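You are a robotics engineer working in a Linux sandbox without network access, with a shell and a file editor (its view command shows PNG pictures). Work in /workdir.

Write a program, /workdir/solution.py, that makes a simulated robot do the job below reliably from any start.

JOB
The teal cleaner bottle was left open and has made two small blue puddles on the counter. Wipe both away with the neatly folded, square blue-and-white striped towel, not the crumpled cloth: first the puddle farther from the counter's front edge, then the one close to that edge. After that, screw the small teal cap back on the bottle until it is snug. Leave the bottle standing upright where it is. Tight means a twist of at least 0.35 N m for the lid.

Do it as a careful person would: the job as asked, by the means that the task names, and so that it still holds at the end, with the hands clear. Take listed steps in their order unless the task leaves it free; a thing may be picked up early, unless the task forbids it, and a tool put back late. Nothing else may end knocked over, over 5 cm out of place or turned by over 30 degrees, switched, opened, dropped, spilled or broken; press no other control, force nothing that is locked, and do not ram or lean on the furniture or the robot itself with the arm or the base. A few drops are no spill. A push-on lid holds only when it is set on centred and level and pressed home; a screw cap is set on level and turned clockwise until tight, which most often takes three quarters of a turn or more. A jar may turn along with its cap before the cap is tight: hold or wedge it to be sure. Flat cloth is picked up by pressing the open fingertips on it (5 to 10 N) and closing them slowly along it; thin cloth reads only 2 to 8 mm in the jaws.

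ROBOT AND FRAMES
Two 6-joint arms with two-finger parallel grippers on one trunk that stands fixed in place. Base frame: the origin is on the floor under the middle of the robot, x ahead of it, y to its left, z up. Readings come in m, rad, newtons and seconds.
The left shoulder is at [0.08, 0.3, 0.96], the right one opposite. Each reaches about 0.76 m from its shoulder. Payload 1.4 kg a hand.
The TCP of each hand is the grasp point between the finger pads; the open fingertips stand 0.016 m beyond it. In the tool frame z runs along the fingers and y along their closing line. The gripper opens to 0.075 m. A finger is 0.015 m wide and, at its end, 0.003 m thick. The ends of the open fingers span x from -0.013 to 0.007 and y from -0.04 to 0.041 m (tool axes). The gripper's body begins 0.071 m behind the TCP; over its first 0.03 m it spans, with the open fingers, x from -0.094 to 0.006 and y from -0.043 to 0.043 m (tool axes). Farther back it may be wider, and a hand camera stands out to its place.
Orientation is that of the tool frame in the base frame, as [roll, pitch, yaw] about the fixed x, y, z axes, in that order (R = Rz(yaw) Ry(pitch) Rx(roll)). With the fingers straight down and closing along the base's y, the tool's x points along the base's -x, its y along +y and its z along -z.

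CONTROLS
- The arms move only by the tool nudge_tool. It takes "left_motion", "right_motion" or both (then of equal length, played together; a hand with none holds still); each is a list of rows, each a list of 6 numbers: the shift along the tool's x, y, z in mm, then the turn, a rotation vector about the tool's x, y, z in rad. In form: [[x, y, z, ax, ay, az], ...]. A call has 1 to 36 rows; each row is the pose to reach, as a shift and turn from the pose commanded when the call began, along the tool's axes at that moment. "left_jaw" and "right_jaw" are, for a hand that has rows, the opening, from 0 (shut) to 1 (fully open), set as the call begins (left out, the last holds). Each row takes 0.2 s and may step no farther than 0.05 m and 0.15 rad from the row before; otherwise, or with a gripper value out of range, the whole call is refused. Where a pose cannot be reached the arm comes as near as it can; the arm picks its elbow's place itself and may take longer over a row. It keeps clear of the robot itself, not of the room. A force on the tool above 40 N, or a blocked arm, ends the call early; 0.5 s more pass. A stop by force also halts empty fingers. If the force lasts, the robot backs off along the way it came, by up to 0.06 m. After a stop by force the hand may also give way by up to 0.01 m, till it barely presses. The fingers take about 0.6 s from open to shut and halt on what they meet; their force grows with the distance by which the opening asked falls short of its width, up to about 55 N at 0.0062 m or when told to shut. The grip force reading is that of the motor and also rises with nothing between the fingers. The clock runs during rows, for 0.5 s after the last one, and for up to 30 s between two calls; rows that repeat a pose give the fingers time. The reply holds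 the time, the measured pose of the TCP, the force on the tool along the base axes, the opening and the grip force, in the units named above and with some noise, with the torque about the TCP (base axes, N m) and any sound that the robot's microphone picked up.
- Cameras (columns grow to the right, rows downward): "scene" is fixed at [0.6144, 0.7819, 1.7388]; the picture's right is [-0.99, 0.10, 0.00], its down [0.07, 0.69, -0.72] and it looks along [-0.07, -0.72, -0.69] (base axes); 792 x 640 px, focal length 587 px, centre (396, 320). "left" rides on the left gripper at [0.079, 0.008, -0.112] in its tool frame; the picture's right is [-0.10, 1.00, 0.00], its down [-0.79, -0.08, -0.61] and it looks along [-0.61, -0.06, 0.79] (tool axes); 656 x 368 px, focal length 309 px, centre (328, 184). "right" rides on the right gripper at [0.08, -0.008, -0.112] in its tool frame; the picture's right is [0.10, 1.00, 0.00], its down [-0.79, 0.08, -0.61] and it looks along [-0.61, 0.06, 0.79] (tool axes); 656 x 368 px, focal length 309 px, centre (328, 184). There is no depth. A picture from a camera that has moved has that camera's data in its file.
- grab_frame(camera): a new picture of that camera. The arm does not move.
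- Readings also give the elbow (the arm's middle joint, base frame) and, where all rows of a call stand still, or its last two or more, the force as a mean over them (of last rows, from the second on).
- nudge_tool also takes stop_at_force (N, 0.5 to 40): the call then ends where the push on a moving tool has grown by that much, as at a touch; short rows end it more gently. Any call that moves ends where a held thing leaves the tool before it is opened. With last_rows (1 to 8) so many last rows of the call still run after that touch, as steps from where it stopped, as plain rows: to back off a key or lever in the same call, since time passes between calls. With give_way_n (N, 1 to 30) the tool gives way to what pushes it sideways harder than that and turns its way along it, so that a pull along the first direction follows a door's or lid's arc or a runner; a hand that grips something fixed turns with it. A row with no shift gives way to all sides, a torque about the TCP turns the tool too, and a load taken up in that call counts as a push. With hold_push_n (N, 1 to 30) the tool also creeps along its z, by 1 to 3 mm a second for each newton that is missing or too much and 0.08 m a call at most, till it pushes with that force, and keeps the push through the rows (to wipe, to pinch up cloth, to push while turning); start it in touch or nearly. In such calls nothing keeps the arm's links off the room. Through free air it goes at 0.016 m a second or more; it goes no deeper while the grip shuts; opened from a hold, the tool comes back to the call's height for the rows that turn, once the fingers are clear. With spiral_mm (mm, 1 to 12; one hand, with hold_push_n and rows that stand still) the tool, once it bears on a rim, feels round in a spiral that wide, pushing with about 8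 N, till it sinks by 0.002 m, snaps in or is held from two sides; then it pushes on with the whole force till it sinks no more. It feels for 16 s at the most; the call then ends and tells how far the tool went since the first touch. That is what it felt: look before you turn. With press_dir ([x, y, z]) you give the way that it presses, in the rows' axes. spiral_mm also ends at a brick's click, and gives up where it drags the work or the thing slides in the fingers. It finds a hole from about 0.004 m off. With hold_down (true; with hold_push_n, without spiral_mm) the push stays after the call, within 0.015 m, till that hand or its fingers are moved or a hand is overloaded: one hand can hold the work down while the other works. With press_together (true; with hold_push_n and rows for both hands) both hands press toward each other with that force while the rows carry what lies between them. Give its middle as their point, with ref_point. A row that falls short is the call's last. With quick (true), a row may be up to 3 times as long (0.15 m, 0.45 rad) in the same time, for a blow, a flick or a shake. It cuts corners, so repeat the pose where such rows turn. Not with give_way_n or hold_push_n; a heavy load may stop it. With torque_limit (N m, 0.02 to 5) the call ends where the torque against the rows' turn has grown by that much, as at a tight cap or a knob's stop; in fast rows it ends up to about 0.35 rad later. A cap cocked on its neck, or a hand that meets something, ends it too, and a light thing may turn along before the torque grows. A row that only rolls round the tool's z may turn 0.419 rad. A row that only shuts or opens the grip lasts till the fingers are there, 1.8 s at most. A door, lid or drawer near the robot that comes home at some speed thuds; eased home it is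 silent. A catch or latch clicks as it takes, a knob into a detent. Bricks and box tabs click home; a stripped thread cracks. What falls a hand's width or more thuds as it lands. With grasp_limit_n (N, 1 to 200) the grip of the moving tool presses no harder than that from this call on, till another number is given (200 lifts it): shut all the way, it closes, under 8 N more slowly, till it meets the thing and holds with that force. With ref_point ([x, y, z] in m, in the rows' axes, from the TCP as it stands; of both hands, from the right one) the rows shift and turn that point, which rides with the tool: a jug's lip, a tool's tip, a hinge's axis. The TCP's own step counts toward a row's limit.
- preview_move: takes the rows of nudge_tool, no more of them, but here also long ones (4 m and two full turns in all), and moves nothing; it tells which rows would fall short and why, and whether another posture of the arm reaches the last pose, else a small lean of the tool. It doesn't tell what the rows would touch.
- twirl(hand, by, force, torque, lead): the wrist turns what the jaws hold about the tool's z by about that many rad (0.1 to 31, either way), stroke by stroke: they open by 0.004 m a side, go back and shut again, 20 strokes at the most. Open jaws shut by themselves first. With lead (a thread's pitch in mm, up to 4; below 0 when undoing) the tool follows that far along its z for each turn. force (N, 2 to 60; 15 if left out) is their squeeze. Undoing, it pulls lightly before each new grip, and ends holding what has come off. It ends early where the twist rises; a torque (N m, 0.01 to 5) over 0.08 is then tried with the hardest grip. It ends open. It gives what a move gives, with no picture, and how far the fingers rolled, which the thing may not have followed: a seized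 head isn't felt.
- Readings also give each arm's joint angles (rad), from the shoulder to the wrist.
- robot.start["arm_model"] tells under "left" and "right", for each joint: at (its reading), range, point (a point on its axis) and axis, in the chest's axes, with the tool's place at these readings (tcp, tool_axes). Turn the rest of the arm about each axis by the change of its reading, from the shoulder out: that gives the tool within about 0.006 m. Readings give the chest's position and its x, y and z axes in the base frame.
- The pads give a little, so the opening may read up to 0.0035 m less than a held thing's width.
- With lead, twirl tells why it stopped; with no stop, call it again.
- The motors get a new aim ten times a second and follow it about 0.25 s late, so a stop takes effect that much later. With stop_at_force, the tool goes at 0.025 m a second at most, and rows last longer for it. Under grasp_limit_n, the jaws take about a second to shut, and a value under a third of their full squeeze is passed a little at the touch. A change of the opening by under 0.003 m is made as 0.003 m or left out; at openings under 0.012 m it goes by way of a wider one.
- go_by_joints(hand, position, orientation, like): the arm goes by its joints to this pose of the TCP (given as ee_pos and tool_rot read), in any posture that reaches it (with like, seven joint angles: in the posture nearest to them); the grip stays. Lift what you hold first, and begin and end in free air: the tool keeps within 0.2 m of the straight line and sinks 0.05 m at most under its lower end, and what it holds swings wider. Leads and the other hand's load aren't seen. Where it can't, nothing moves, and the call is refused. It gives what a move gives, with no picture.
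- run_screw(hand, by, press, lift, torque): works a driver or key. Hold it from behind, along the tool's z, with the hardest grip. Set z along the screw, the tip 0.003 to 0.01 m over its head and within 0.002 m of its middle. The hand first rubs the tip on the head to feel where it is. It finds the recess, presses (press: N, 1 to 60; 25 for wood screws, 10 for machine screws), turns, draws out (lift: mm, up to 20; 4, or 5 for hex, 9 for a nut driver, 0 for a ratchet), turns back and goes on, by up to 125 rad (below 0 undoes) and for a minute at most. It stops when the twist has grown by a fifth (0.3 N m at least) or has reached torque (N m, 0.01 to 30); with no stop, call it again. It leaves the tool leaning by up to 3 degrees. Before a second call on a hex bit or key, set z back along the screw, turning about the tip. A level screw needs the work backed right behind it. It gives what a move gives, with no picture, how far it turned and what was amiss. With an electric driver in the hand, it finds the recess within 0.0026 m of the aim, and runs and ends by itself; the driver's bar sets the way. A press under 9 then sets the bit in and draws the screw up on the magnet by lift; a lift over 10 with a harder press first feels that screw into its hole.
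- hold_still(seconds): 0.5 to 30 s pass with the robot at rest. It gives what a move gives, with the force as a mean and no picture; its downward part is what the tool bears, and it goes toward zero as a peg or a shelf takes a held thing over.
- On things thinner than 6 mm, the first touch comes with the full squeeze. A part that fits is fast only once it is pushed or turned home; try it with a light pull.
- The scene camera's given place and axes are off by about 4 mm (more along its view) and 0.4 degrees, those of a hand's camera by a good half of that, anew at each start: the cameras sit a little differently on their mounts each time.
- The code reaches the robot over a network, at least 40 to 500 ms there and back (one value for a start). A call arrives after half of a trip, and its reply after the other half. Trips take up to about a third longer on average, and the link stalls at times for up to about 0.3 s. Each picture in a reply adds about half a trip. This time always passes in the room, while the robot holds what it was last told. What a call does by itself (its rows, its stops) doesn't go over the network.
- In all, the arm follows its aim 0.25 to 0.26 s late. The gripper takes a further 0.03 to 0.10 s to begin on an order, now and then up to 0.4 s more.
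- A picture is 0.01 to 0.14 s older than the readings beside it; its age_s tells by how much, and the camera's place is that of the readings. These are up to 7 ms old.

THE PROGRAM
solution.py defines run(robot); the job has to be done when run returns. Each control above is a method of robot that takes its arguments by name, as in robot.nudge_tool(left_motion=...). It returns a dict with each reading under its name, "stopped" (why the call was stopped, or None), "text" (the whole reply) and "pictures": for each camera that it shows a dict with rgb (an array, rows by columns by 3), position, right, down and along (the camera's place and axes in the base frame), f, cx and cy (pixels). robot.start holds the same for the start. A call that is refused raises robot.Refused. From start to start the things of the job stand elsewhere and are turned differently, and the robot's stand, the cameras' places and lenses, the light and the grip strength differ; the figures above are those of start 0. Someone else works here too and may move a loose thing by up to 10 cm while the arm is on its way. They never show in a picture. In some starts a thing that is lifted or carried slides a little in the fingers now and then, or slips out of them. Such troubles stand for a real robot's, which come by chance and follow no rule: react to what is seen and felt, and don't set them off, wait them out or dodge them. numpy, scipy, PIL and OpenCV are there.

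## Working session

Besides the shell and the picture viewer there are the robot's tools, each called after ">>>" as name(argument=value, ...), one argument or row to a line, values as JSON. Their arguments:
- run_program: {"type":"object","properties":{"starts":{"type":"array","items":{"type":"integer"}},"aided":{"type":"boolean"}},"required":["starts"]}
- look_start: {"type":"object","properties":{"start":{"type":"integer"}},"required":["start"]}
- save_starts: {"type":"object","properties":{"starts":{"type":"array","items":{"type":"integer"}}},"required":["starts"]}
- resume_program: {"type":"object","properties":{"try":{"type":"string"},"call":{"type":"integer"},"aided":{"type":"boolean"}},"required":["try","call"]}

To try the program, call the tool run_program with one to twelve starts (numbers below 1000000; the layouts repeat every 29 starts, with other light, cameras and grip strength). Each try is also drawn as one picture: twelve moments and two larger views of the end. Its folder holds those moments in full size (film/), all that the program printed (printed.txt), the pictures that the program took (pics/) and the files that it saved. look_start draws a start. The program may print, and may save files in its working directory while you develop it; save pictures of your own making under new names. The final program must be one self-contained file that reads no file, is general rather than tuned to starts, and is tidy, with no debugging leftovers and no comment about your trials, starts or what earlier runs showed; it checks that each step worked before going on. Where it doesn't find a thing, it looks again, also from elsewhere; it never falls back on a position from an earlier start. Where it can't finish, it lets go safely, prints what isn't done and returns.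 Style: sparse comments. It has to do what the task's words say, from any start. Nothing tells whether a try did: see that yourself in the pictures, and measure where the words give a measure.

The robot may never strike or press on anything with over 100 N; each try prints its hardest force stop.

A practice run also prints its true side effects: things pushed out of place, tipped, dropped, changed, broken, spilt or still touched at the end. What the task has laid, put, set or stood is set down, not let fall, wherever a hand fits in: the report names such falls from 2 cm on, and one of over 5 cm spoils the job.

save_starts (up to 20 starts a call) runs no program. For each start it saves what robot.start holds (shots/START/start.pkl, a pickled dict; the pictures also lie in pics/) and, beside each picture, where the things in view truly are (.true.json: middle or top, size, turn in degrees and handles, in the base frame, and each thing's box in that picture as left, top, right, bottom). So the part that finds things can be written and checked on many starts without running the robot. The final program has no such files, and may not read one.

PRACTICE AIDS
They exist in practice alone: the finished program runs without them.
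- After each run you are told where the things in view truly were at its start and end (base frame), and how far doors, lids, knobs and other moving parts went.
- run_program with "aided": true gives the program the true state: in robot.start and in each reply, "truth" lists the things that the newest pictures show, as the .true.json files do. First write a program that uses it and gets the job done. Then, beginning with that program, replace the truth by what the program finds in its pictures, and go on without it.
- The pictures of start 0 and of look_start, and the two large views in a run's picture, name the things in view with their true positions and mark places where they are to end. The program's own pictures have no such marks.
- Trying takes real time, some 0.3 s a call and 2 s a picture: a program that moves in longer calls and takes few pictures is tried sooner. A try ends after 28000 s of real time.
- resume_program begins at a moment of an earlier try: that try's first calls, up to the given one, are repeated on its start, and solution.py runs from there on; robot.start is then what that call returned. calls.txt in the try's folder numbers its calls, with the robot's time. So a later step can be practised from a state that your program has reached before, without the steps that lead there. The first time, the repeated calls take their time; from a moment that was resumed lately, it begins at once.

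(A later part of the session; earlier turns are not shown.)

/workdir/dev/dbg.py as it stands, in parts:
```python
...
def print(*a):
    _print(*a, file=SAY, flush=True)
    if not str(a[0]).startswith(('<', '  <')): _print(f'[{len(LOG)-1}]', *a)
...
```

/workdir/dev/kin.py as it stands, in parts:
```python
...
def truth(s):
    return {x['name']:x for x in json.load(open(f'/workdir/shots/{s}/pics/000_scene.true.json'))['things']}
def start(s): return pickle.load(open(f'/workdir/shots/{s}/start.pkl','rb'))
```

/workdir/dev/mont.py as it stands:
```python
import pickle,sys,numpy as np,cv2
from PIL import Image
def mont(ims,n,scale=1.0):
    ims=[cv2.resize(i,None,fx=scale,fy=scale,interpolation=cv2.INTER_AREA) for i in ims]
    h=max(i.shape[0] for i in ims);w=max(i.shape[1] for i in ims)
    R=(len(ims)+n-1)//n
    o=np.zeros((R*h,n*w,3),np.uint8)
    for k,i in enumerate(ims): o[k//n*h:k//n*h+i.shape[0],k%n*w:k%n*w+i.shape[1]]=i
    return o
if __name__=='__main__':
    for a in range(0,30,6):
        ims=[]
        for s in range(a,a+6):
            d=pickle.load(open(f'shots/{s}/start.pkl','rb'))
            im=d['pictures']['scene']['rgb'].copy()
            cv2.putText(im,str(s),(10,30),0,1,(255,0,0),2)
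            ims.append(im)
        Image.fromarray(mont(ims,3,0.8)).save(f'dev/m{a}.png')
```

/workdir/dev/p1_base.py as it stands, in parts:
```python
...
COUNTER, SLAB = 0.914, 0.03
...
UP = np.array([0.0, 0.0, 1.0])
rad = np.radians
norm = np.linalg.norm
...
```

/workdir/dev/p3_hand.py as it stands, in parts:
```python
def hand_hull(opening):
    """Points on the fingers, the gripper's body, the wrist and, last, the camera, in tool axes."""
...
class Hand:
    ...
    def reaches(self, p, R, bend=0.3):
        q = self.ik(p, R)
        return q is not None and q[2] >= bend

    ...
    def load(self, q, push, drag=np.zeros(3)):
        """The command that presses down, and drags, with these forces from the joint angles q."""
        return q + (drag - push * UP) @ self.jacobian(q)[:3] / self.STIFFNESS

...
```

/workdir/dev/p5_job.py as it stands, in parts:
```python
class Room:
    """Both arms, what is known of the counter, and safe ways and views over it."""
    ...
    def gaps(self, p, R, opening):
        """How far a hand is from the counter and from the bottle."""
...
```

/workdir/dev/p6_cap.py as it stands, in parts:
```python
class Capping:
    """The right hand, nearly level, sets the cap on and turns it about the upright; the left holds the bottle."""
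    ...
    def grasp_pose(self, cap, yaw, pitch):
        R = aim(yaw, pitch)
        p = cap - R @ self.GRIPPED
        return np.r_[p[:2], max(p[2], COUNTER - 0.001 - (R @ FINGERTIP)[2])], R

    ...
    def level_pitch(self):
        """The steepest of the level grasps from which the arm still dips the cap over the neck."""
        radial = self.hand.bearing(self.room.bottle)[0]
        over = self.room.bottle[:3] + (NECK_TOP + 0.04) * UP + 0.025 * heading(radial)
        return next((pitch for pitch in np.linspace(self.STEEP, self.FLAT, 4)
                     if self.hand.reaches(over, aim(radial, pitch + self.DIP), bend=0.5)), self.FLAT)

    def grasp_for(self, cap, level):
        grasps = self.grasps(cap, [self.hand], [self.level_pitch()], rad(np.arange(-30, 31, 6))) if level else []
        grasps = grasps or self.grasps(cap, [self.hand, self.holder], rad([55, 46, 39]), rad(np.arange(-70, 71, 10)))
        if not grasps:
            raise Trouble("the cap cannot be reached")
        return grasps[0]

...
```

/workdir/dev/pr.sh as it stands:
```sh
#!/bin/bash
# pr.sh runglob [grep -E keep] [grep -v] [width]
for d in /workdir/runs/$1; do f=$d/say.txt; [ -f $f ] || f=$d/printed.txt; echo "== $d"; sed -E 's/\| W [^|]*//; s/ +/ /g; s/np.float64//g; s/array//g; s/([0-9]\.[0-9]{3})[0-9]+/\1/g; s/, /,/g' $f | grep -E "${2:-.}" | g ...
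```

>>> run_program(
  starts=[29,38,31,12,87,62,89,84],
  aided=true,
)

```text
start 29: the program ran to its end; ended at 300 s after 211 calls; force stops 0; side effects: none; picture: runs/027_start29/film.png
truly, at the start (base frame, m): folded tea towel middle [0.68, 0.35, 0.922], turned -90.0 degrees; cleaner bottle middle [0.537, -0.099, 1.038], turned 0.0 degrees; lid middle [0.55, -0.03, 0.926], turned -90.0 degrees; utensil drawer middle [0.688, 0.278, 0.727], slid to 0.0 (shut 0.0, open 0.42); towel drawer middle [0.687, -0.39, 0.725], slid to 0.0 (shut 0.0, open 0.42); dish cloth middle [0.702, 0.582, 0.927], its own corners [[0.622, 0.619, 0.915], [0.635, 0.56, 0.916], [0.769, 0.48, 0.915], [0.778, 0.689, 0.915]], 53% lying open; mug middle [0.805, -0.33, 0.961], turned -120.0 degrees
truly, at the end (base frame, m): folded tea towel middle [0.689, 0.344, 0.922], turned -100.0 degrees; cleaner bottle middle [0.541, -0.103, 1.038], turned -2.0 degrees; lid middle [0.541, -0.103, 1.154], turned 81.0 degrees
truly, parts that move: utensil drawer slides from 0 (shut) to 420 (open) mm: 0 at the start, 0 to 0 on the way, 0 at the end; towel drawer slides from 0 (shut) to 420 (open) mm: 0 at the start, 0 to 0 on the way, 0 at the end
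[211] Both puddles are wiped and the cap is tight.

start 38: the program ran to its end; ended at 413 s after 254 calls; force stops 0; side effects: none; picture: runs/027_start38/film.png
truly, at the start (base frame, m): folded tea towel middle [0.68, 0.35, 0.922], turned -90.0 degrees; cleaner bottle middle [0.673, -0.148, 1.038], turned 121.0 degrees; lid middle [0.55, -0.03, 0.926], turned -90.0 degrees; utensil drawer middle [0.688, 0.278, 0.727], slid to 0.0 (shut 0.0, open 0.42); towel drawer middle [0.687, -0.39, 0.725], slid to 0.0 (shut 0.0, open 0.42); dish cloth middle [0.702, 0.582, 0.927], its own corners [[0.622, 0.619, 0.915], [0.635, 0.56, 0.916], [0.769, 0.48, 0.915], [0.778, 0.689, 0.915]], 53% lying open
truly, at the end (base frame, m): folded tea towel middle [0.684, 0.34, 0.922], turned -91.0 degrees; cleaner bottle middle [0.668, -0.148, 1.038], turned 122.0 degrees
truly, parts that move: utensil drawer slides from 0 (shut) to 420 (open) mm: 0 at the start, 0 to 0 on the way, 0 at the end; towel drawer slides from 0 (shut) to 420 (open) mm: 0 at the start, 0 to 0 on the way, 0 at the end
[254] Both puddles are wiped and the cap is tight.

start 31: the program ran to its end; ended at 401 s after 266 calls; force stops 0; side effects: none; picture: runs/027_start31/film.png
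truly, at the start (base frame, m): folded tea towel middle [0.68, 0.3, 0.922], turned -90.0 degrees; cleaner bottle middle [0.543, -0.16, 1.038], turned -169.0 degrees; lid middle [0.55, -0.08, 0.926], turned -90.0 degrees; utensil drawer middle [0.688, 0.228, 0.727], slid to 0.0 (shut 0.0, open 0.42); towel drawer middle [0.687, -0.44, 0.725], slid to 0.0 (shut 0.0, open 0.42); dish cloth middle [0.702, 0.532, 0.927], its own corners [[0.622, 0.569, 0.915], [0.635, 0.51, 0.916], [0.769, 0.43, 0.915], [0.778, 0.639, 0.915]], 53% lying open
truly, at the end (base frame, m): folded tea towel middle [0.687, 0.292, 0.922], turned -98.0 degrees; cleaner bottle middle [0.537, -0.159, 1.038], turned -170.0 degrees; lid middle [0.537, -0.159, 1.154], turned 78.0 degrees
truly, parts that move: utensil drawer slides from 0 (shut) to 420 (open) mm: 0 at the start, 0 to 0 on the way, 0 at the end; towel drawer slides from 0 (shut) to 420 (open) mm: 0 at the start, 0 to 0 on the way, 0 at the end
[266] Both puddles are wiped and the cap is tight.

start 12: the program ran to its end; ended at 337 s after 224 calls; force stops 0; side effects: none; picture: runs/027_start12/film.png
truly, at the start (base frame, m): folded tea towel middle [0.68, 0.3, 0.922], turned -90.0 degrees; cleaner bottle middle [0.627, -0.282, 1.038], turned 148.0 degrees; lid middle [0.55, -0.08, 0.926], turned -90.0 degrees; utensil drawer middle [0.688, 0.228, 0.727], slid to 0.0 (shut 0.0, open 0.42); towel drawer middle [0.687, -0.44, 0.725], slid to 0.0 (shut 0.0, open 0.42); dish cloth middle [0.702, 0.532, 0.927], its own corners [[0.622, 0.569, 0.915], [0.635, 0.51, 0.916], [0.769, 0.43, 0.915], [0.778, 0.639, 0.915]], 53% lying open
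truly, at the end (base frame, m): folded tea towel middle [0.682, 0.315, 0.922], turned -86.0 degrees; cleaner bottle middle [0.63, -0.274, 1.038], turned 141.0 degrees; lid middle [0.63, -0.274, 1.154], turned 31.0 degrees
truly, parts that move: utensil drawer slides from 0 (shut) to 420 (open) mm: 0 at the start, 0 to 0 on the way, 0 at the end; towel drawer slides from 0 (shut) to 420 (open) mm: 0 at the start, 0 to 0 on the way, 0 at the end
[224] Both puddles are wiped and the cap is tight.

start 87: the program ran to its end; ended at 361 s after 177 calls; force stops 0; side effects: floor cleaner/cap on the floor; picture: runs/027_start87/film.png
truly, at the start (base frame, m): folded tea towel middle [0.68, 0.35, 0.922], turned -90.0 degrees; cleaner bottle middle [0.537, -0.099, 1.038], turned 0.0 degrees; lid middle [0.55, -0.03, 0.926], turned -90.0 degrees; utensil drawer middle [0.688, 0.278, 0.727], slid to 0.0 (shut 0.0, open 0.42); towel drawer middle [0.687, -0.39, 0.725], slid to 0.0 (shut 0.0, open 0.42); dish cloth middle [0.702, 0.582, 0.927], its own corners [[0.622, 0.619, 0.915], [0.635, 0.56, 0.916], [0.769, 0.48, 0.915], [0.778, 0.689, 0.915]], 53% lying open
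truly, at the end (base frame, m): folded tea towel middle [0.69, 0.35, 0.922], turned -94.0 degrees; cleaner bottle middle [0.534, -0.1, 1.038], turned 8.0 degrees
truly, parts that move: utensil drawer slides from 0 (shut) to 420 (open) mm: 0 at the start, 0 to 0 on the way, 0 at the end; towel drawer slides from 0 (shut) to 420 (open) mm: 0 at the start, 0 to 0 on the way, 0 at the end
[75] Trouble: there is no room for the cap by the edge.
[104] Trouble: the cap was not found.
[128] Trouble: the cap was not found.
[152] Trouble: the cap was not found.
[176] Trouble: the cap was not found.
[177] Not done: screwing the cap tight.

start 62: the program ran to its end; ended at 467 s after 269 calls; force stops 0; side effects: none; picture: runs/027_start62/film.png
truly, at the start (base frame, m): folded tea towel middle [0.53, 0.25, 0.922], turned -90.0 degrees; cleaner bottle middle [0.617, -0.27, 1.038], turned 69.0 degrees; dish cloth middle [0.552, 0.482, 0.927], its own corners [[0.472, 0.519, 0.915], [0.485, 0.46, 0.916], [0.619, 0.38, 0.915], [0.628, 0.589, 0.915]], 53% lying open; lid middle [0.4, -0.13, 0.926], turned -90.0 degrees; utensil drawer middle [0.538, 0.178, 0.727], slid to 0.0 (shut 0.0, open 0.42); towel drawer middle [0.537, -0.49, 0.725], slid to 0.0 (shut 0.0, open 0.42)
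truly, at the end (base frame, m): folded tea towel middle [0.536, 0.24, 0.922], turned -97.0 degrees; cleaner bottle middle [0.607, -0.266, 1.038], turned 69.0 degrees; dish cloth middle [0.552, 0.482, 0.927], its own corners [[0.472, 0.519, 0.915], [0.485, 0.46, 0.916], [0.619, 0.38, 0.915], [0.628, 0.589, 0.915]], 53% lying open; lid middle [0.607, -0.266, 1.154], turned 36.0 degrees; utensil drawer middle [0.538, 0.178, 0.727], slid to 0.0 (shut 0.0, open 0.42); mug middle [0.655, -0.43, 0.961], turned -120.0 degrees
truly, parts that move: utensil drawer slides from 0 (shut) to 420 (open) mm: 0 at the start, 0 to 0 on the way, 0 at the end; towel drawer slides from 0 (shut) to 420 (open) mm: 0 at the start, 0 to 0 on the way, 0 at the end
[269] Both puddles are wiped and the cap is tight.

start 89: the program ran to its end; ended at 295 s after 226 calls; force stops 0; side effects: none; picture: runs/027_start89/film.png
truly, at the start (base frame, m): folded tea towel middle [0.68, 0.3, 0.922], turned -90.0 degrees; cleaner bottle middle [0.543, -0.16, 1.038], turned -169.0 degrees; lid middle [0.55, -0.08, 0.926], turned -90.0 degrees; utensil drawer middle [0.688, 0.228, 0.727], slid to 0.0 (shut 0.0, open 0.42); towel drawer middle [0.687, -0.44, 0.725], slid to 0.0 (shut 0.0, open 0.42); dish cloth middle [0.702, 0.532, 0.927], its own corners [[0.622, 0.569, 0.915], [0.635, 0.51, 0.916], [0.769, 0.43, 0.915], [0.778, 0.639, 0.915]], 53% lying open
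truly, at the end (base frame, m): folded tea towel middle [0.685, 0.288, 0.922], turned -94.0 degrees; cleaner bottle middle [0.528, -0.152, 1.038], turned -168.0 degrees; lid middle [0.528, -0.152, 1.154], turned 77.0 degrees
truly, parts that move: utensil drawer slides from 0 (shut) to 420 (open) mm: 0 at the start, 0 to 0 on the way, 0 at the end; towel drawer slides from 0 (shut) to 420 (open) mm: 0 at the start, 0 to 0 on the way, 0 at the end
[226] Both puddles are wiped and the cap is tight.

start 84: the program ran to its end; ended at 471 s after 276 calls; force stops 0; side effects: none; picture: runs/027_start84/film.png
truly, at the start (base frame, m): folded tea towel middle [0.68, 0.3, 0.922], turned -90.0 degrees; cleaner bottle middle [0.646, -0.204, 1.038], turned -61.0 degrees; lid middle [0.55, -0.08, 0.926], turned -90.0 degrees; utensil drawer middle [0.688, 0.228, 0.727], slid to 0.0 (shut 0.0, open 0.42); towel drawer middle [0.687, -0.44, 0.725], slid to 0.0 (shut 0.0, open 0.42); dish cloth middle [0.702, 0.532, 0.927], its own corners [[0.622, 0.569, 0.915], [0.635, 0.51, 0.916], [0.769, 0.43, 0.915], [0.778, 0.639, 0.915]], 53% lying open
truly, at the end (base frame, m): folded tea towel middle [0.69, 0.31, 0.922], turned -96.0 degrees; cleaner bottle middle [0.638, -0.207, 1.038], turned -66.0 degrees; lid middle [0.638, -0.207, 1.154], turned 32.0 degrees
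truly, parts that move: utensil drawer slides from 0 (shut) to 420 (open) mm: 0 at the start, 0 to 0 on the way, 0 at the end; towel drawer slides from 0 (shut) to 420 (open) mm: 0 at the start, 0 to 0 on the way, 0 at the end
[276] Both puddles are wiped and the cap is tight.
```

```bash
cd /workdir/dev; ls ../runs | tail -40 | tr '\n' ' '; ./pr.sh '027_start87' . '^$' 230 | sed -n 14,70p
```

```text
020_start8 020_start9 021_start13 021_start17 021_start23 021_start24 021_start25 021_start26 021_start27 021_start28 021_start6 021_start9 022_start0 022_start10 022_start13 022_start17 022_start26 022_start28 022_start6 022_start9 023_start28 023_start29 023_start30 023_start31 023_start32 023_start33 023_start34 023_start35 023_start36 023_start37 023_start38 023_start39 027_start12 027_start29 027_start31 027_start38 027_start62 027_start84 027_start87 027_start89 <58> cap [ 0.556 -0.020 0.926 ] [ 0.541 -0.087 0.910 -0.035] | B [0.537,-0.099,1.038] 0.0 0 C [0.55,-0.03,0.926] -90.0 0
<61> inspect [ 0.519 -0.095 0.927 0.009] 0.166 0.451 0.464 | B [0.537,-0.099,1.038] 0.0 0 C [0.55,-0.03,0.926] -90.0 0
<61> close look [ 0.545 -0.030 0.926 ] [-0.011 -0.01 0. ] | B [0.537,-0.099,1.038] 0.0 0 C [0.55,-0.03,0.926] -90.0 0
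<61> grasp left [-70. 46.] 0.066 | B [0.537,-0.099,1.038] 0.0 0 C [0.55,-0.03,0.926] -90.0 0
<65> close look [ 0.556 -0.038 0.923] | B [0.537,-0.099,1.038] 0.0 0 C [0.55,-0.03,0.926] -90.0 0
<73> at cap [-0.940 0.474 3.040] | B [0.536,-0.109,1.039] 8.0 4 C [0.55,-0.03,0.926] -90.0 0
<74> gripped 0.038 | B [0.536,-0.108,1.039] 8.0 3 C [0.547,-0.031,0.926] -91.0 0
Trouble: there is no room for the cap by the edge.
<77> bottle [ 0.539 -0.090 0.912 0.103] 5.953 0.934 | B [0.534,-0.1,1.038] 8.0 0 C [0.231,0.295,1.021] -26.0 33
<80> rise 3.000 | B [0.534,-0.1,1.038] 8.0 0 C [0.231,0.295,1.021] -26.0 33
<82> cap None [ 0.540 -0.090 0.912 0.101] | B [0.534,-0.1,1.038] 8.0 0 C [0.23,0.295,1.02] -26.0 33
<85> cap None [ 0.539 -0.089 0.911 0.103] | B [0.534,-0.1,1.038] 8.0 0 C [0.162,0.433,1.02] 27.0 34
<88> cap None [ 0.539 -0.089 0.911 0.106] | B [0.534,-0.1,1.038] 8.0 0 C [0.186,0.189,1.019] -65.0 34
<90> cap None [ 0.539 -0.089 0.911 0.106] | B [0.534,-0.1,1.038] 8.0 0 C [0.368,0.122,1.097] -51.0 16
<93> cap None [ 0.550 -0.090 0.888 0.476] | B [0.534,-0.1,1.038] 8.0 0 C [0.229,0.299,1.021] -24.0 33
<96> cap [0.594 0.178 0.926 ] [ 0.541 -0.103 0.915 0.092] | B [0.534,-0.1,1.038] 8.0 0 C [0.366,0.272,1.097] -27.0 16
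 <98> TEXT heard: thud,thud,thud
<100> inspect [ 0.540 -0.100 0.915 0.114] 0.348 0.465 0.451 | B [0.534,-0.1,1.038] 8.0 0 C [0.23,0.298,1.021] -25.0 33
<103> cap None [ 0.525 -0.103 0.916 0.148] | B [0.534,-0.1,1.038] 8.0 0 C [0.23,0.298,1.021] -25.0 33
Trouble: the cap was not found.
<105> bottle [ 0.539 -0.089 0.911 0.103] 5.947 0.937 | B [0.534,-0.1,1.038] 8.0 0 C [0.23,0.298,1.021] -25.0 33
<108> rise 3.000 | B [0.534,-0.1,1.038] 8.0 0 C [0.23,0.298,1.021] -25.0 33
<110> cap None [ 0.539 -0.090 0.912 0.103] | B [0.534,-0.1,1.038] 8.0 0 C [0.23,0.298,1.021] -25.0 33
<113> cap None [ 0.540 -0.090 0.912 0.102] | B [0.534,-0.1,1.038] 8.0 0 C [0.23,0.298,1.021] -25.0 33
<116> cap None [ 0.539 -0.089 0.911 0.110] | B [0.534,-0.1,1.038] 8.0 0 C [0.23,0.298,1.021] -25.0 33
<118> cap None [ 0.543 -0.102 0.915 0.139] | B [0.534,-0.1,1.038] 8.0 0 C [0.23,0.298,1.021] -25.0 33
<121> cap None [ 0.532 -0.104 0.913 0.163] | B [0.534,-0.1,1.038] 8.0 0 C [0.23,0.298,1.021] -25.0 33
<124> cap None [ 0.532 -0.104 0.913 0.163] | B [0.534,-0.1,1.038] 8.0 0 C [0.23,0.298,1.021] -25.0 33
<127> cap None [ 0.526 -0.103 0.916 0.112 ] | B [0.534,-0.1,1.038] 8.0 0 C [0.23,0.298,1.021] -25.0 33
Trouble: the cap was not found.
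<129> bottle [ 0.540 -0.090 0.912 0.101] 5.818 0.934 | B [0.534,-0.1,1.038] 8.0 0 C [0.23,0.298,1.021] -25.0 33
<132> rise 3.000 | B [0.534,-0.1,1.038] 8.0 0 C [0.23,0.298,1.021] -25.0 33
<134> cap None [ 0.540 -0.090 0.912 0.101] | B [0.534,-0.1,1.038] 8.0 0 C [0.23,0.298,1.021] -25.0 33
<137> cap None [ 0.539 -0.089 0.911 0.108] | B [0.534,-0.1,1.038] 8.0 0 C [0.23,0.298,1.021] -25.0 33
<140> cap None [ 0.539 -0.089 0.911 0.109 ] | B [0.534,-0.1,1.038] 8.0 0 C [0.23,0.298,1.021] -25.0 33
<142> cap None [ 0.544 -0.103 0.915 0.138] | B [0.534,-0.1,1.038] 8.0 0 C [0.23,0.298,1.021] -25.0 33
<145> cap None [ 0.531 -0.104 0.913 0.160] | B [0.534,-0.1,1.038] 8.0 0 C [0.23,0.298,1.021] -25.0 33
<148> cap None [ 0.531 -0.104 0.913 0.160] | B [0.534,-0.1,1.038] 8.0 0 C [0.23,0.298,1.021] -25.0 33
<151> cap None [ 0.524 -0.104 0.917 0.122] | B [0.534,-0.1,1.038] 8.0 0 C [0.23,0.298,1.021] -25.0 33
Trouble: the cap was not found.
<153> bottle [ 0.540 -0.090 0.912 0.102] 5.875 0.935 | B [0.534,-0.1,1.038] 8.0 0 C [0.23,0.298,1.021] -25.0 33
<156> rise 3.000 | B [0.534,-0.1,1.038] 8.0 0 C [0.23,0.298,1.021] -25.0 33
<158> cap None [ 0.539 -0.089 0.911 0.105 ] | B [0.534,-0.1,1.038] 8.0 0 C [0.23,0.298,1.021] -25.0 33
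<161> cap None [ 0.539 -0.089 0.910 0.109] | B [0.534,-0.1,1.038] 8.0 0 C [0.23,0.298,1.021] -25.0 33
<164> cap None [ 0.539 -0.089 0.911 0.108] | B [0.534,-0.1,1.038] 8.0 0 C [0.23,0.298,1.021] -25.0 33
<166> cap None [ 0.544 -0.103 0.914 0.146] | B [0.534,-0.1,1.038] 8.0 0 C [0.23,0.298,1.021] -25.0 33
<169> cap None [ 0.531 -0.104 0.914 3.285] | B [0.534,-0.1,1.038] 8.0 0 C [0.23,0.298,1.021] -25.0 33
<172> cap None [ 0.531 -0.104 0.914 3.285] | B [0.534,-0.1,1.038] 8.0 0 C [0.23,0.298,1.021] -25.0 33
<175> cap None [ 0.524 -0.101 0.917 0.209] | B [0.534,-0.1,1.038] 8.0 0 C [0.23,0.298,1.021] -25.0 33
Trouble: the cap was not found.
<177> end | B [0.534,-0.1,1.038] 8.0 0 C [0.23,0.298,1.021] -25.0 33
Not done: screwing the cap tight.
```

View /workdir/runs/027_start87/film.png

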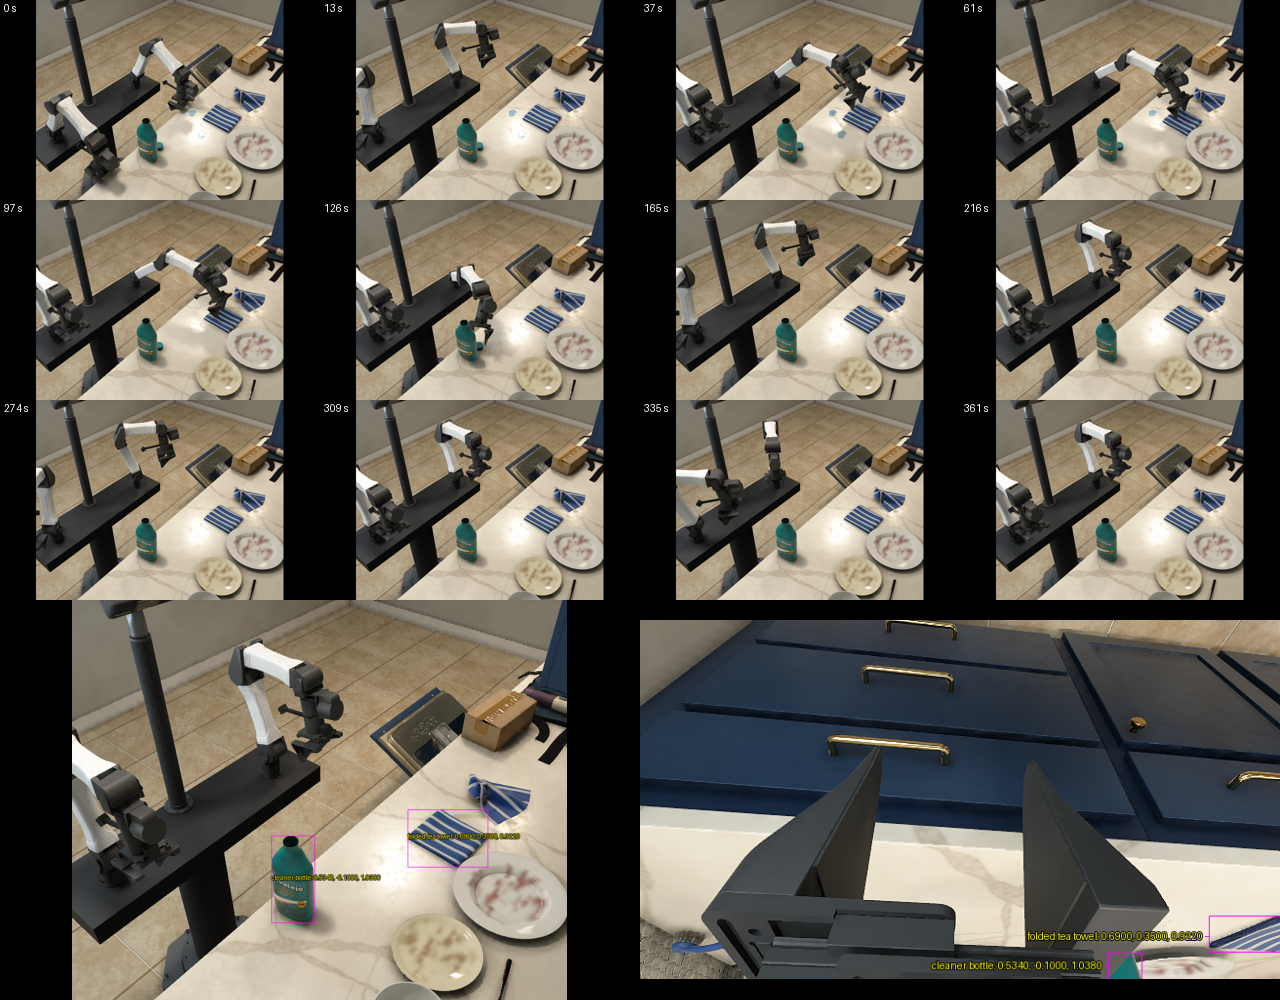

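```bash
cd /workdir/dev; cat > t17.py <<'EOF'
from rp import *
from kin import truth,start
exec(open('p5_job.py').read()+open('p6_cap.py').read())
def say(*a): pass
class Rb:
    def __init__(s,d): s.start=d
import sys
for s in range(29):
    T=truth(s);room=Room(Rb(start(s)));c=Capping(room)
    b=T['cleaner bottle'];cap=np.array(T['lid']['centre'])
    room.bottle=np.r_[b['centre'][:2],COUNTER,rad(b['yaw'])];room.edge=cap[0]-0.093
    pitch=c.level_pitch();rows=[]
    for yaw in rad(np.arange(-48,49,6)):
        for op in (0.066,0.053):
            p,R=c.grasp_pose(cap,yaw,pitch)
            camera = p + hand_hull(op)[-8:] @ R.T
            under = np.maximum(room.edge - camera[:, 0], camera[:, 2] - COUNTER).min()
            beside = min(room.gaps(p + up * UP, R, op)[1] for up in (0, 0.06))
            rows.append((int(round(np.degrees(yaw))),op,round(under*1e3),round(beside*1e3),c.hand.reaches(p,R) and c.hand.reaches(p+.03*UP,R)))
    g=c.grasp_for(cap,True);best=[r for r in rows if r[0]==round(np.degrees(g[1])) and r[1]==g[3]]
    print(s,round(np.degrees(pitch)),g[0].side,best, (room.bottle[:2]-cap[:2]).round(3),b['yaw'])
    if not best or best[0][3]<10: print('    ',[r for r in rows if r[3]>-8 and r[2]>-12])
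EOF
python3 t17.py; grep -h "grasp\|inspect\|close look" ../runs/02[0-7]_start{0,29,58,2,31,89}/say.txt 2>/dev/null| cut -c1-130
```

```text
0 11 right [(-18, 0.053, 3, 3, np.True_)] [-0.013 -0.069] 0.0
     [(-30, 0.066, -10, -1, np.True_), (-30, 0.053, -10, 5, np.True_), (-24, 0.066, -3, -2, np.True_), (-24, 0.053, -3, 3, np.True_), (-18, 0.066, 3, -3, np.True_), (-18, 0.053, 3, 3, np.True_), (-12, 0.066, 8, -7, np.True_), (-12, 0.053, 8, -1, np.True_), (-6, 0.053, 12, -5, np.True_)]
1 9 right [(0, 0.066, 13, 128, np.True_)] [ 0.094 -0.192] 52.0
2 11 right [(-6, 0.053, 12, 10, np.True_)] [-0.007 -0.08 ] -169.0
3 11 right [(0, 0.066, 15, 59, np.True_)] [ 0.132 -0.076] -30.0
4 11 right [(0, 0.066, 15, 158, np.True_)] [ 0.217 -0.14 ] 69.0
5 11 right [(0, 0.066, 15, 35, np.True_)] [ 0.014 -0.113] 2.0
6 5 right [(0, 0.066, 9, 104, np.True_)] [ 0.144 -0.133] 54.0
7 11 right [(0, 0.066, 15, 163, np.True_)] [ 0.007 -0.255] -9.0
8 11 right [(0, 0.066, 15, 103, np.True_)] [ 0.158 -0.143] -18.0
9 5 right [(0, 0.066, 9, 66, np.True_)] [ 0.123 -0.118] 121.0
10 5 right [(0, 0.066, 9, 22, np.True_)] [ 0.081 -0.054] -66.0
11 11 right [(0, 0.066, 15, 138, np.True_)] [ 0.001 -0.238] -114.0
12 11 right [(0, 0.066, 15, 129, np.True_)] [ 0.077 -0.202] 148.0
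13 7 right [(0, 0.066, 11, 130, np.True_)] [ 0.06  -0.206] -20.0
14 11 right [(0, 0.066, 15, 134, np.True_)] [-0.017 -0.224] -158.0
15 11 right [(0, 0.053, 15, 11, np.True_)] [-0.009 -0.092] -138.0
16 11 right [(0, 0.066, 15, 95, np.True_)] [ 0.127 -0.138] 54.0
17 5 right [(0, 0.066, 9, 72, np.True_)] [ 0.129 -0.088] -143.0
18 11 right [(0, 0.066, 15, 64, np.True_)] [ 0.056 -0.143] -103.0
19 11 right [(0, 0.066, 15, 20, np.True_)] [ 0.    -0.119] -82.0
20 11 right [(0, 0.066, 15, 19, np.True_)] [ 0.037 -0.092] 175.0
21 11 right [(0, 0.066, 15, 175, np.True_)] [ 0.074 -0.257] 128.0
22 11 right [(0, 0.066, 15, 79, np.True_)] [ 0.088 -0.15 ] -82.0
23 11 right [(0, 0.066, 15, 27, np.True_)] [ 0.038 -0.113] 100.0
24 11 right [(0, 0.066, 15, 77, np.True_)] [ 0.065 -0.138] -173.0
25 11 right [(0, 0.066, 15, 61, np.True_)] [-0.018 -0.163] -114.0
26 9 right [(0, 0.066, 13, 58, np.True_)] [ 0.096 -0.124] -61.0
27 9 right [(0, 0.066, 13, 106, np.True_)] [ 0.098 -0.171] 69.0
28 5 right [(0, 0.066, 9, 41, np.True_)] [ 0.094 -0.024] -94.0
<13> inspect [ 0.5277 -0.0963  0.9243  3.2057] 0.16666666666666666 0.45802498001787983 0.4411661466534296 | W [0.68, 0.35] -90.0 |
<13> close look [ 0.5498 -0.0285  0.9292] | W [0.68, 0.35] -90.0 | B [0.537, -0.099, 1.038] 0.0 0 C [0.55, -0.03, 0.926] -90.0 0
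<13> grasp right [-18.  11.] 0.053 | W [0.68, 0.35] -90.0 | B [0.537, -0.099, 1.038] 0.0 0 C [0.55, -0.03, 0.926] -90.0 0
<16> close look [ 0.5458 -0.0313  0.9303] | W [0.68, 0.35] -90.0 | B [0.537, -0.099, 1.038] 0.0 0 C [0.55, -0.03, 0.926] -90.0 0
<60> inspect [ 0.5283 -0.0955  0.9226  0.0635] 0.20967741935483872 0.4636514059364953 0.4711784127812969 | W [0.69, 0.345] -95.0 |
<60> close look [ 0.5503 -0.026   0.9296] [ 0.5559 -0.0253  0.926 ] | W [0.69, 0.345] -95.0 | B [0.537, -0.099, 1.038] 0.0 0 C [0.
<60> grasp right [-18.  11.] 0.053 | W [0.69, 0.345] -95.0 | B [0.537, -0.099, 1.038] 0.0 0 C [0.55, -0.03, 0.926] -90.0 0
<63> close look [ 0.5501 -0.0258  0.9296] | W [0.69, 0.345] -95.0 | B [0.537, -0.099, 1.038] 0.0 0 C [0.55, -0.03, 0.926] -90.0 0
<60> inspect [ 0.5311 -0.0964  0.9208  0.0771] 0.26666666666666666 0.4665514748619572 0.47117764877419366 | W [0.689, 0.344] -100.
<60> close look [ 0.5549 -0.0272  0.926 ] [ 0.0001 -0.0011  0.    ] | W [0.689, 0.344] -100.0 | B [0.537, -0.099, 1.038] 0.0 0 C [
<60> grasp right [-18.  11.] 0.053 | W [0.689, 0.344] -100.0 | B [0.537, -0.099, 1.038] 0.0 0 C [0.55, -0.03, 0.926] -90.0 0
<63> close look [ 0.5462 -0.0274  0.9313] | W [0.689, 0.344] -100.0 | B [0.537, -0.099, 1.038] 0.0 0 C [0.55, -0.03, 0.926] -90.0 
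<70> inspect None 0.0 0.4577920117546705 0.45174212489380283 | W [0.683, 0.292] -97.0 | B [0.543, -0.16, 1.038] -169.0 0 C [0.55, 
<70> close look [ 0.5521 -0.0816  0.9274] [ 0.5543 -0.0816  0.926 ] | W [0.683, 0.292] -97.0 | B [0.543, -0.16, 1.038] -169.0 0 C 
<70> grasp left [-70.  39.] 0.053 | W [0.683, 0.292] -97.0 | B [0.543, -0.16, 1.038] -169.0 0 C [0.55, -0.08, 0.926] -90.0 0
<74> close look [ 0.5478 -0.0871  0.931 ] | W [0.683, 0.292] -97.0 | B [0.543, -0.16, 1.038] -169.0 0 C [0.55, -0.08, 0.926] -90.0
<97> inspect [ 0.5322 -0.1581  0.9251  0.1959] 0.25 0.4589443997896049 0.4577920117546705 | W [0.683, 0.292] -97.0 | B [0.543, -0.
<97> close look [0.5268 0.0203 0.9275] [0.5293 0.021  0.926 ] | W [0.683, 0.292] -97.0 | B [0.543, -0.16, 1.038] -169.0 0 C [0.524
<97> grasp right [ 0. 11.] 0.066 | W [0.683, 0.292] -97.0 | B [0.543, -0.16, 1.038] -169.0 0 C [0.524, 0.019, 0.926] -52.0 0
<100> close look [0.5218 0.0153 0.9309] | W [0.683, 0.292] -97.0 | B [0.543, -0.16, 1.038] -169.0 0 C [0.524, 0.019, 0.926] -52.0 
<70> inspect [ 0.5321 -0.1566  0.9278  0.1962] 0.3108108108108108 0.459268506247564 0.4517381145532591 | W [0.687, 0.292] -98.0 | 
<70> close look [ 0.556  -0.0795  0.926 ] [ 0.0029 -0.0141  0.    ] | W [0.687, 0.292] -98.0 | B [0.543, -0.16, 1.038] -169.0 0 C 
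<70> grasp right [-12.  11.] 0.053 | W [0.687, 0.292] -98.0 | B [0.543, -0.16, 1.038] -169.0 0 C [0.55, -0.08, 0.926] -90.0 0
<73> close look [ 0.5499 -0.0854  0.9318] | W [0.687, 0.292] -98.0 | B [0.543, -0.16, 1.038] -169.0 0 C [0.55, -0.08, 0.926] -90.0
<50> inspect [ 0.5409 -0.1571  0.9187  0.2085] 0.3561643835616438 0.45986698642801627 0.4580748719509503 | W [0.685, 0.288] -94.0 
<50> close look [ 0.5522 -0.078   0.926 ] [ 0.0021 -0.0039  0.    ] | W [0.685, 0.288] -94.0 | B [0.543, -0.16, 1.038] -169.0 0 C 
<50> grasp right [-6. 11.] 0.053 | W [0.685, 0.288] -94.0 | B [0.543, -0.16, 1.038] -169.0 0 C [0.55, -0.08, 0.926] -90.0 0
<53> close look [ 0.5577 -0.0832  0.9272] | W [0.685, 0.288] -94.0 | B [0.543, -0.16, 1.038] -169.0 0 C [0.55, -0.08, 0.926] -90.0
```

```bash
cd /workdir/dev; cat > t18.py <<'EOF'
import glob,re,pickle,numpy as np
np.set_printoptions(precision=1,suppress=True,linewidth=200)
num=r'-?\d+\.?\d*(?:e-?\d+)?'
for d in sorted(glob.glob('/workdir/runs/02[1-7]_*')):
    try: ls=open(d+'/say.txt').read().split('\n')
    except: continue
    i=next((k for k,l in enumerate(ls) if ' inspect ' in l),None)
    if i is None: continue
    l=ls[i];n=int(l[1:l.index('>')])
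    f=lambda s:np.array(re.findall(num,s),float)
    B=f(l.split('| B')[1])[:2];C=f(l.split(' C ')[1])[:2]
    cl=ls[i+1].split('close look')[1].split('|')[0];c=f(cl)
    c=c[:2] if d.split('/')[-1].startswith('027') or len(c)<6 else c[3:5]
    prev=f(ls[i-1].split(' cap ')[1].split('|')[0])
    shifted=(prev[3:5]-prev[:2]-(B-C))*1e3
    if 'None' in l.split('|')[0][:22]: print(d[-12:],'None',' '*60,'scene',shifted,'dist',round(np.linalg.norm(B-C),2));continue
    b=f(l.split('inspect')[1].split('|')[0])
    cam=np.array(pickle.load(open(d+'/log.pkl','rb'))[n]['pictures']['right']['position'])
    pr=cam+(b[:3]-cam)*(0.914-cam[2])/(b[2]-cam[2])
    print(d[-12:],'share %.2f dz %5.1f'%(b[4],(b[2]-.914)*1e3),'raw',str((b[:2]-c-(B-C))*1e3).ljust(14),'proj',str((pr[:2]-c-(B-C))*1e3).ljust(14),'scene',shifted,'dist',round(np.linalg.norm(B-C),2))
EOF
python3 t18.py
```

```text
/021_start13 share 0.28 dz  -0.9 raw [-7.7  0.7]    proj [-9.3  1.4]    scene [ 1.7 -3.1] dist 0.21
/021_start17 share 0.25 dz   0.4 raw [ 5.2 -2.4]    proj [ 6.1 -2.5]    scene [ 4.2 -9.3] dist 0.16
/021_start23 share 0.24 dz   0.9 raw [-12.1  -0.2]  proj [-10.6  -0.4]  scene [ 2.1 -1.3] dist 0.12
/021_start24 share 0.16 dz  -6.2 raw [ 3.9 -1.8]    proj [-8.5  0.7]    scene [1.5 4.4] dist 0.15
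/021_start25 share 0.35 dz  -0.1 raw [-4.3 -2.4]    proj [-4.4 -2.3]    scene [-0.8  0.3] dist 0.16
/021_start26 share 0.25 dz   7.4 raw [-5.3 -2.3]    proj [ 9.7 -6. ]    scene [ 0.8 -4.2] dist 0.16
/021_start27 share 0.36 dz   0.9 raw [-7.4 -1.9]    proj [-5.6 -2.5]    scene [ 0.8 -1.3] dist 0.2
/021_start28 share 0.39 dz -33.5 raw [63.9 18. ]    proj [-3.  7.]      scene [0.9 0.6] dist 0.1
s/021_start6 share 0.24 dz  18.9 raw [-44.1  11.9]  proj [-1.2  4.2]    scene [-17.1  -4.6] dist 0.2
s/021_start9 share 0.13 dz  -6.6 raw [12.4 -6.6]    proj [-2.3 -3.7]    scene [0.6 1.3] dist 0.17
s/022_start0 share 0.17 dz  10.3 raw [-9.1  1.2]    proj [ 6.1 -2.2]    scene [ -1.  -10.8] dist 0.07
/022_start10 share 0.27 dz   5.2 raw [-15.3  -5.3]  proj [-5.3 -4.7]    scene [-1.   2.8] dist 0.1
/022_start13 share 0.27 dz  -1.9 raw [-7.7  0. ]    proj [-11.2   1.5]  scene [ 1.7 -3.1] dist 0.21
/022_start17 share 0.22 dz  -3.8 raw [ 1.4 -1.7]    proj [-7.  -0.8]    scene [ 4.2 -9.4] dist 0.16
/022_start26 share 0.21 dz  10.1 raw [-13.8   2. ]  proj [ 6.1 -2.7]    scene [ 0.6 -4.5] dist 0.16
/022_start28 share 0.28 dz -22.2 raw [41.3 11.2]    proj [-2.6  4.8]    scene [0.8 0.9] dist 0.1
s/022_start6 share 0.23 dz   1.6 raw [-18.4   1.4]  proj [-14.7   0.8]  scene [4.1 2.3] dist 0.2
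s/022_start9 share 0.14 dz  -6.5 raw [10.7 -6.5]    proj [-3.7 -3.7]    scene [0.6 1.3] dist 0.17
/023_start28 None                                                              scene [0.9 0.6] dist 0.1Traceback (most recent call last):
  File "/workdir/dev/t18.py", line 14, in <module>
    prev=f(ls[i-1].split(' cap ')[1].split('|')[0])
           ~~~~~~~~~~~~~~~~~~~~~~^^^
IndexError: list index out of range
```

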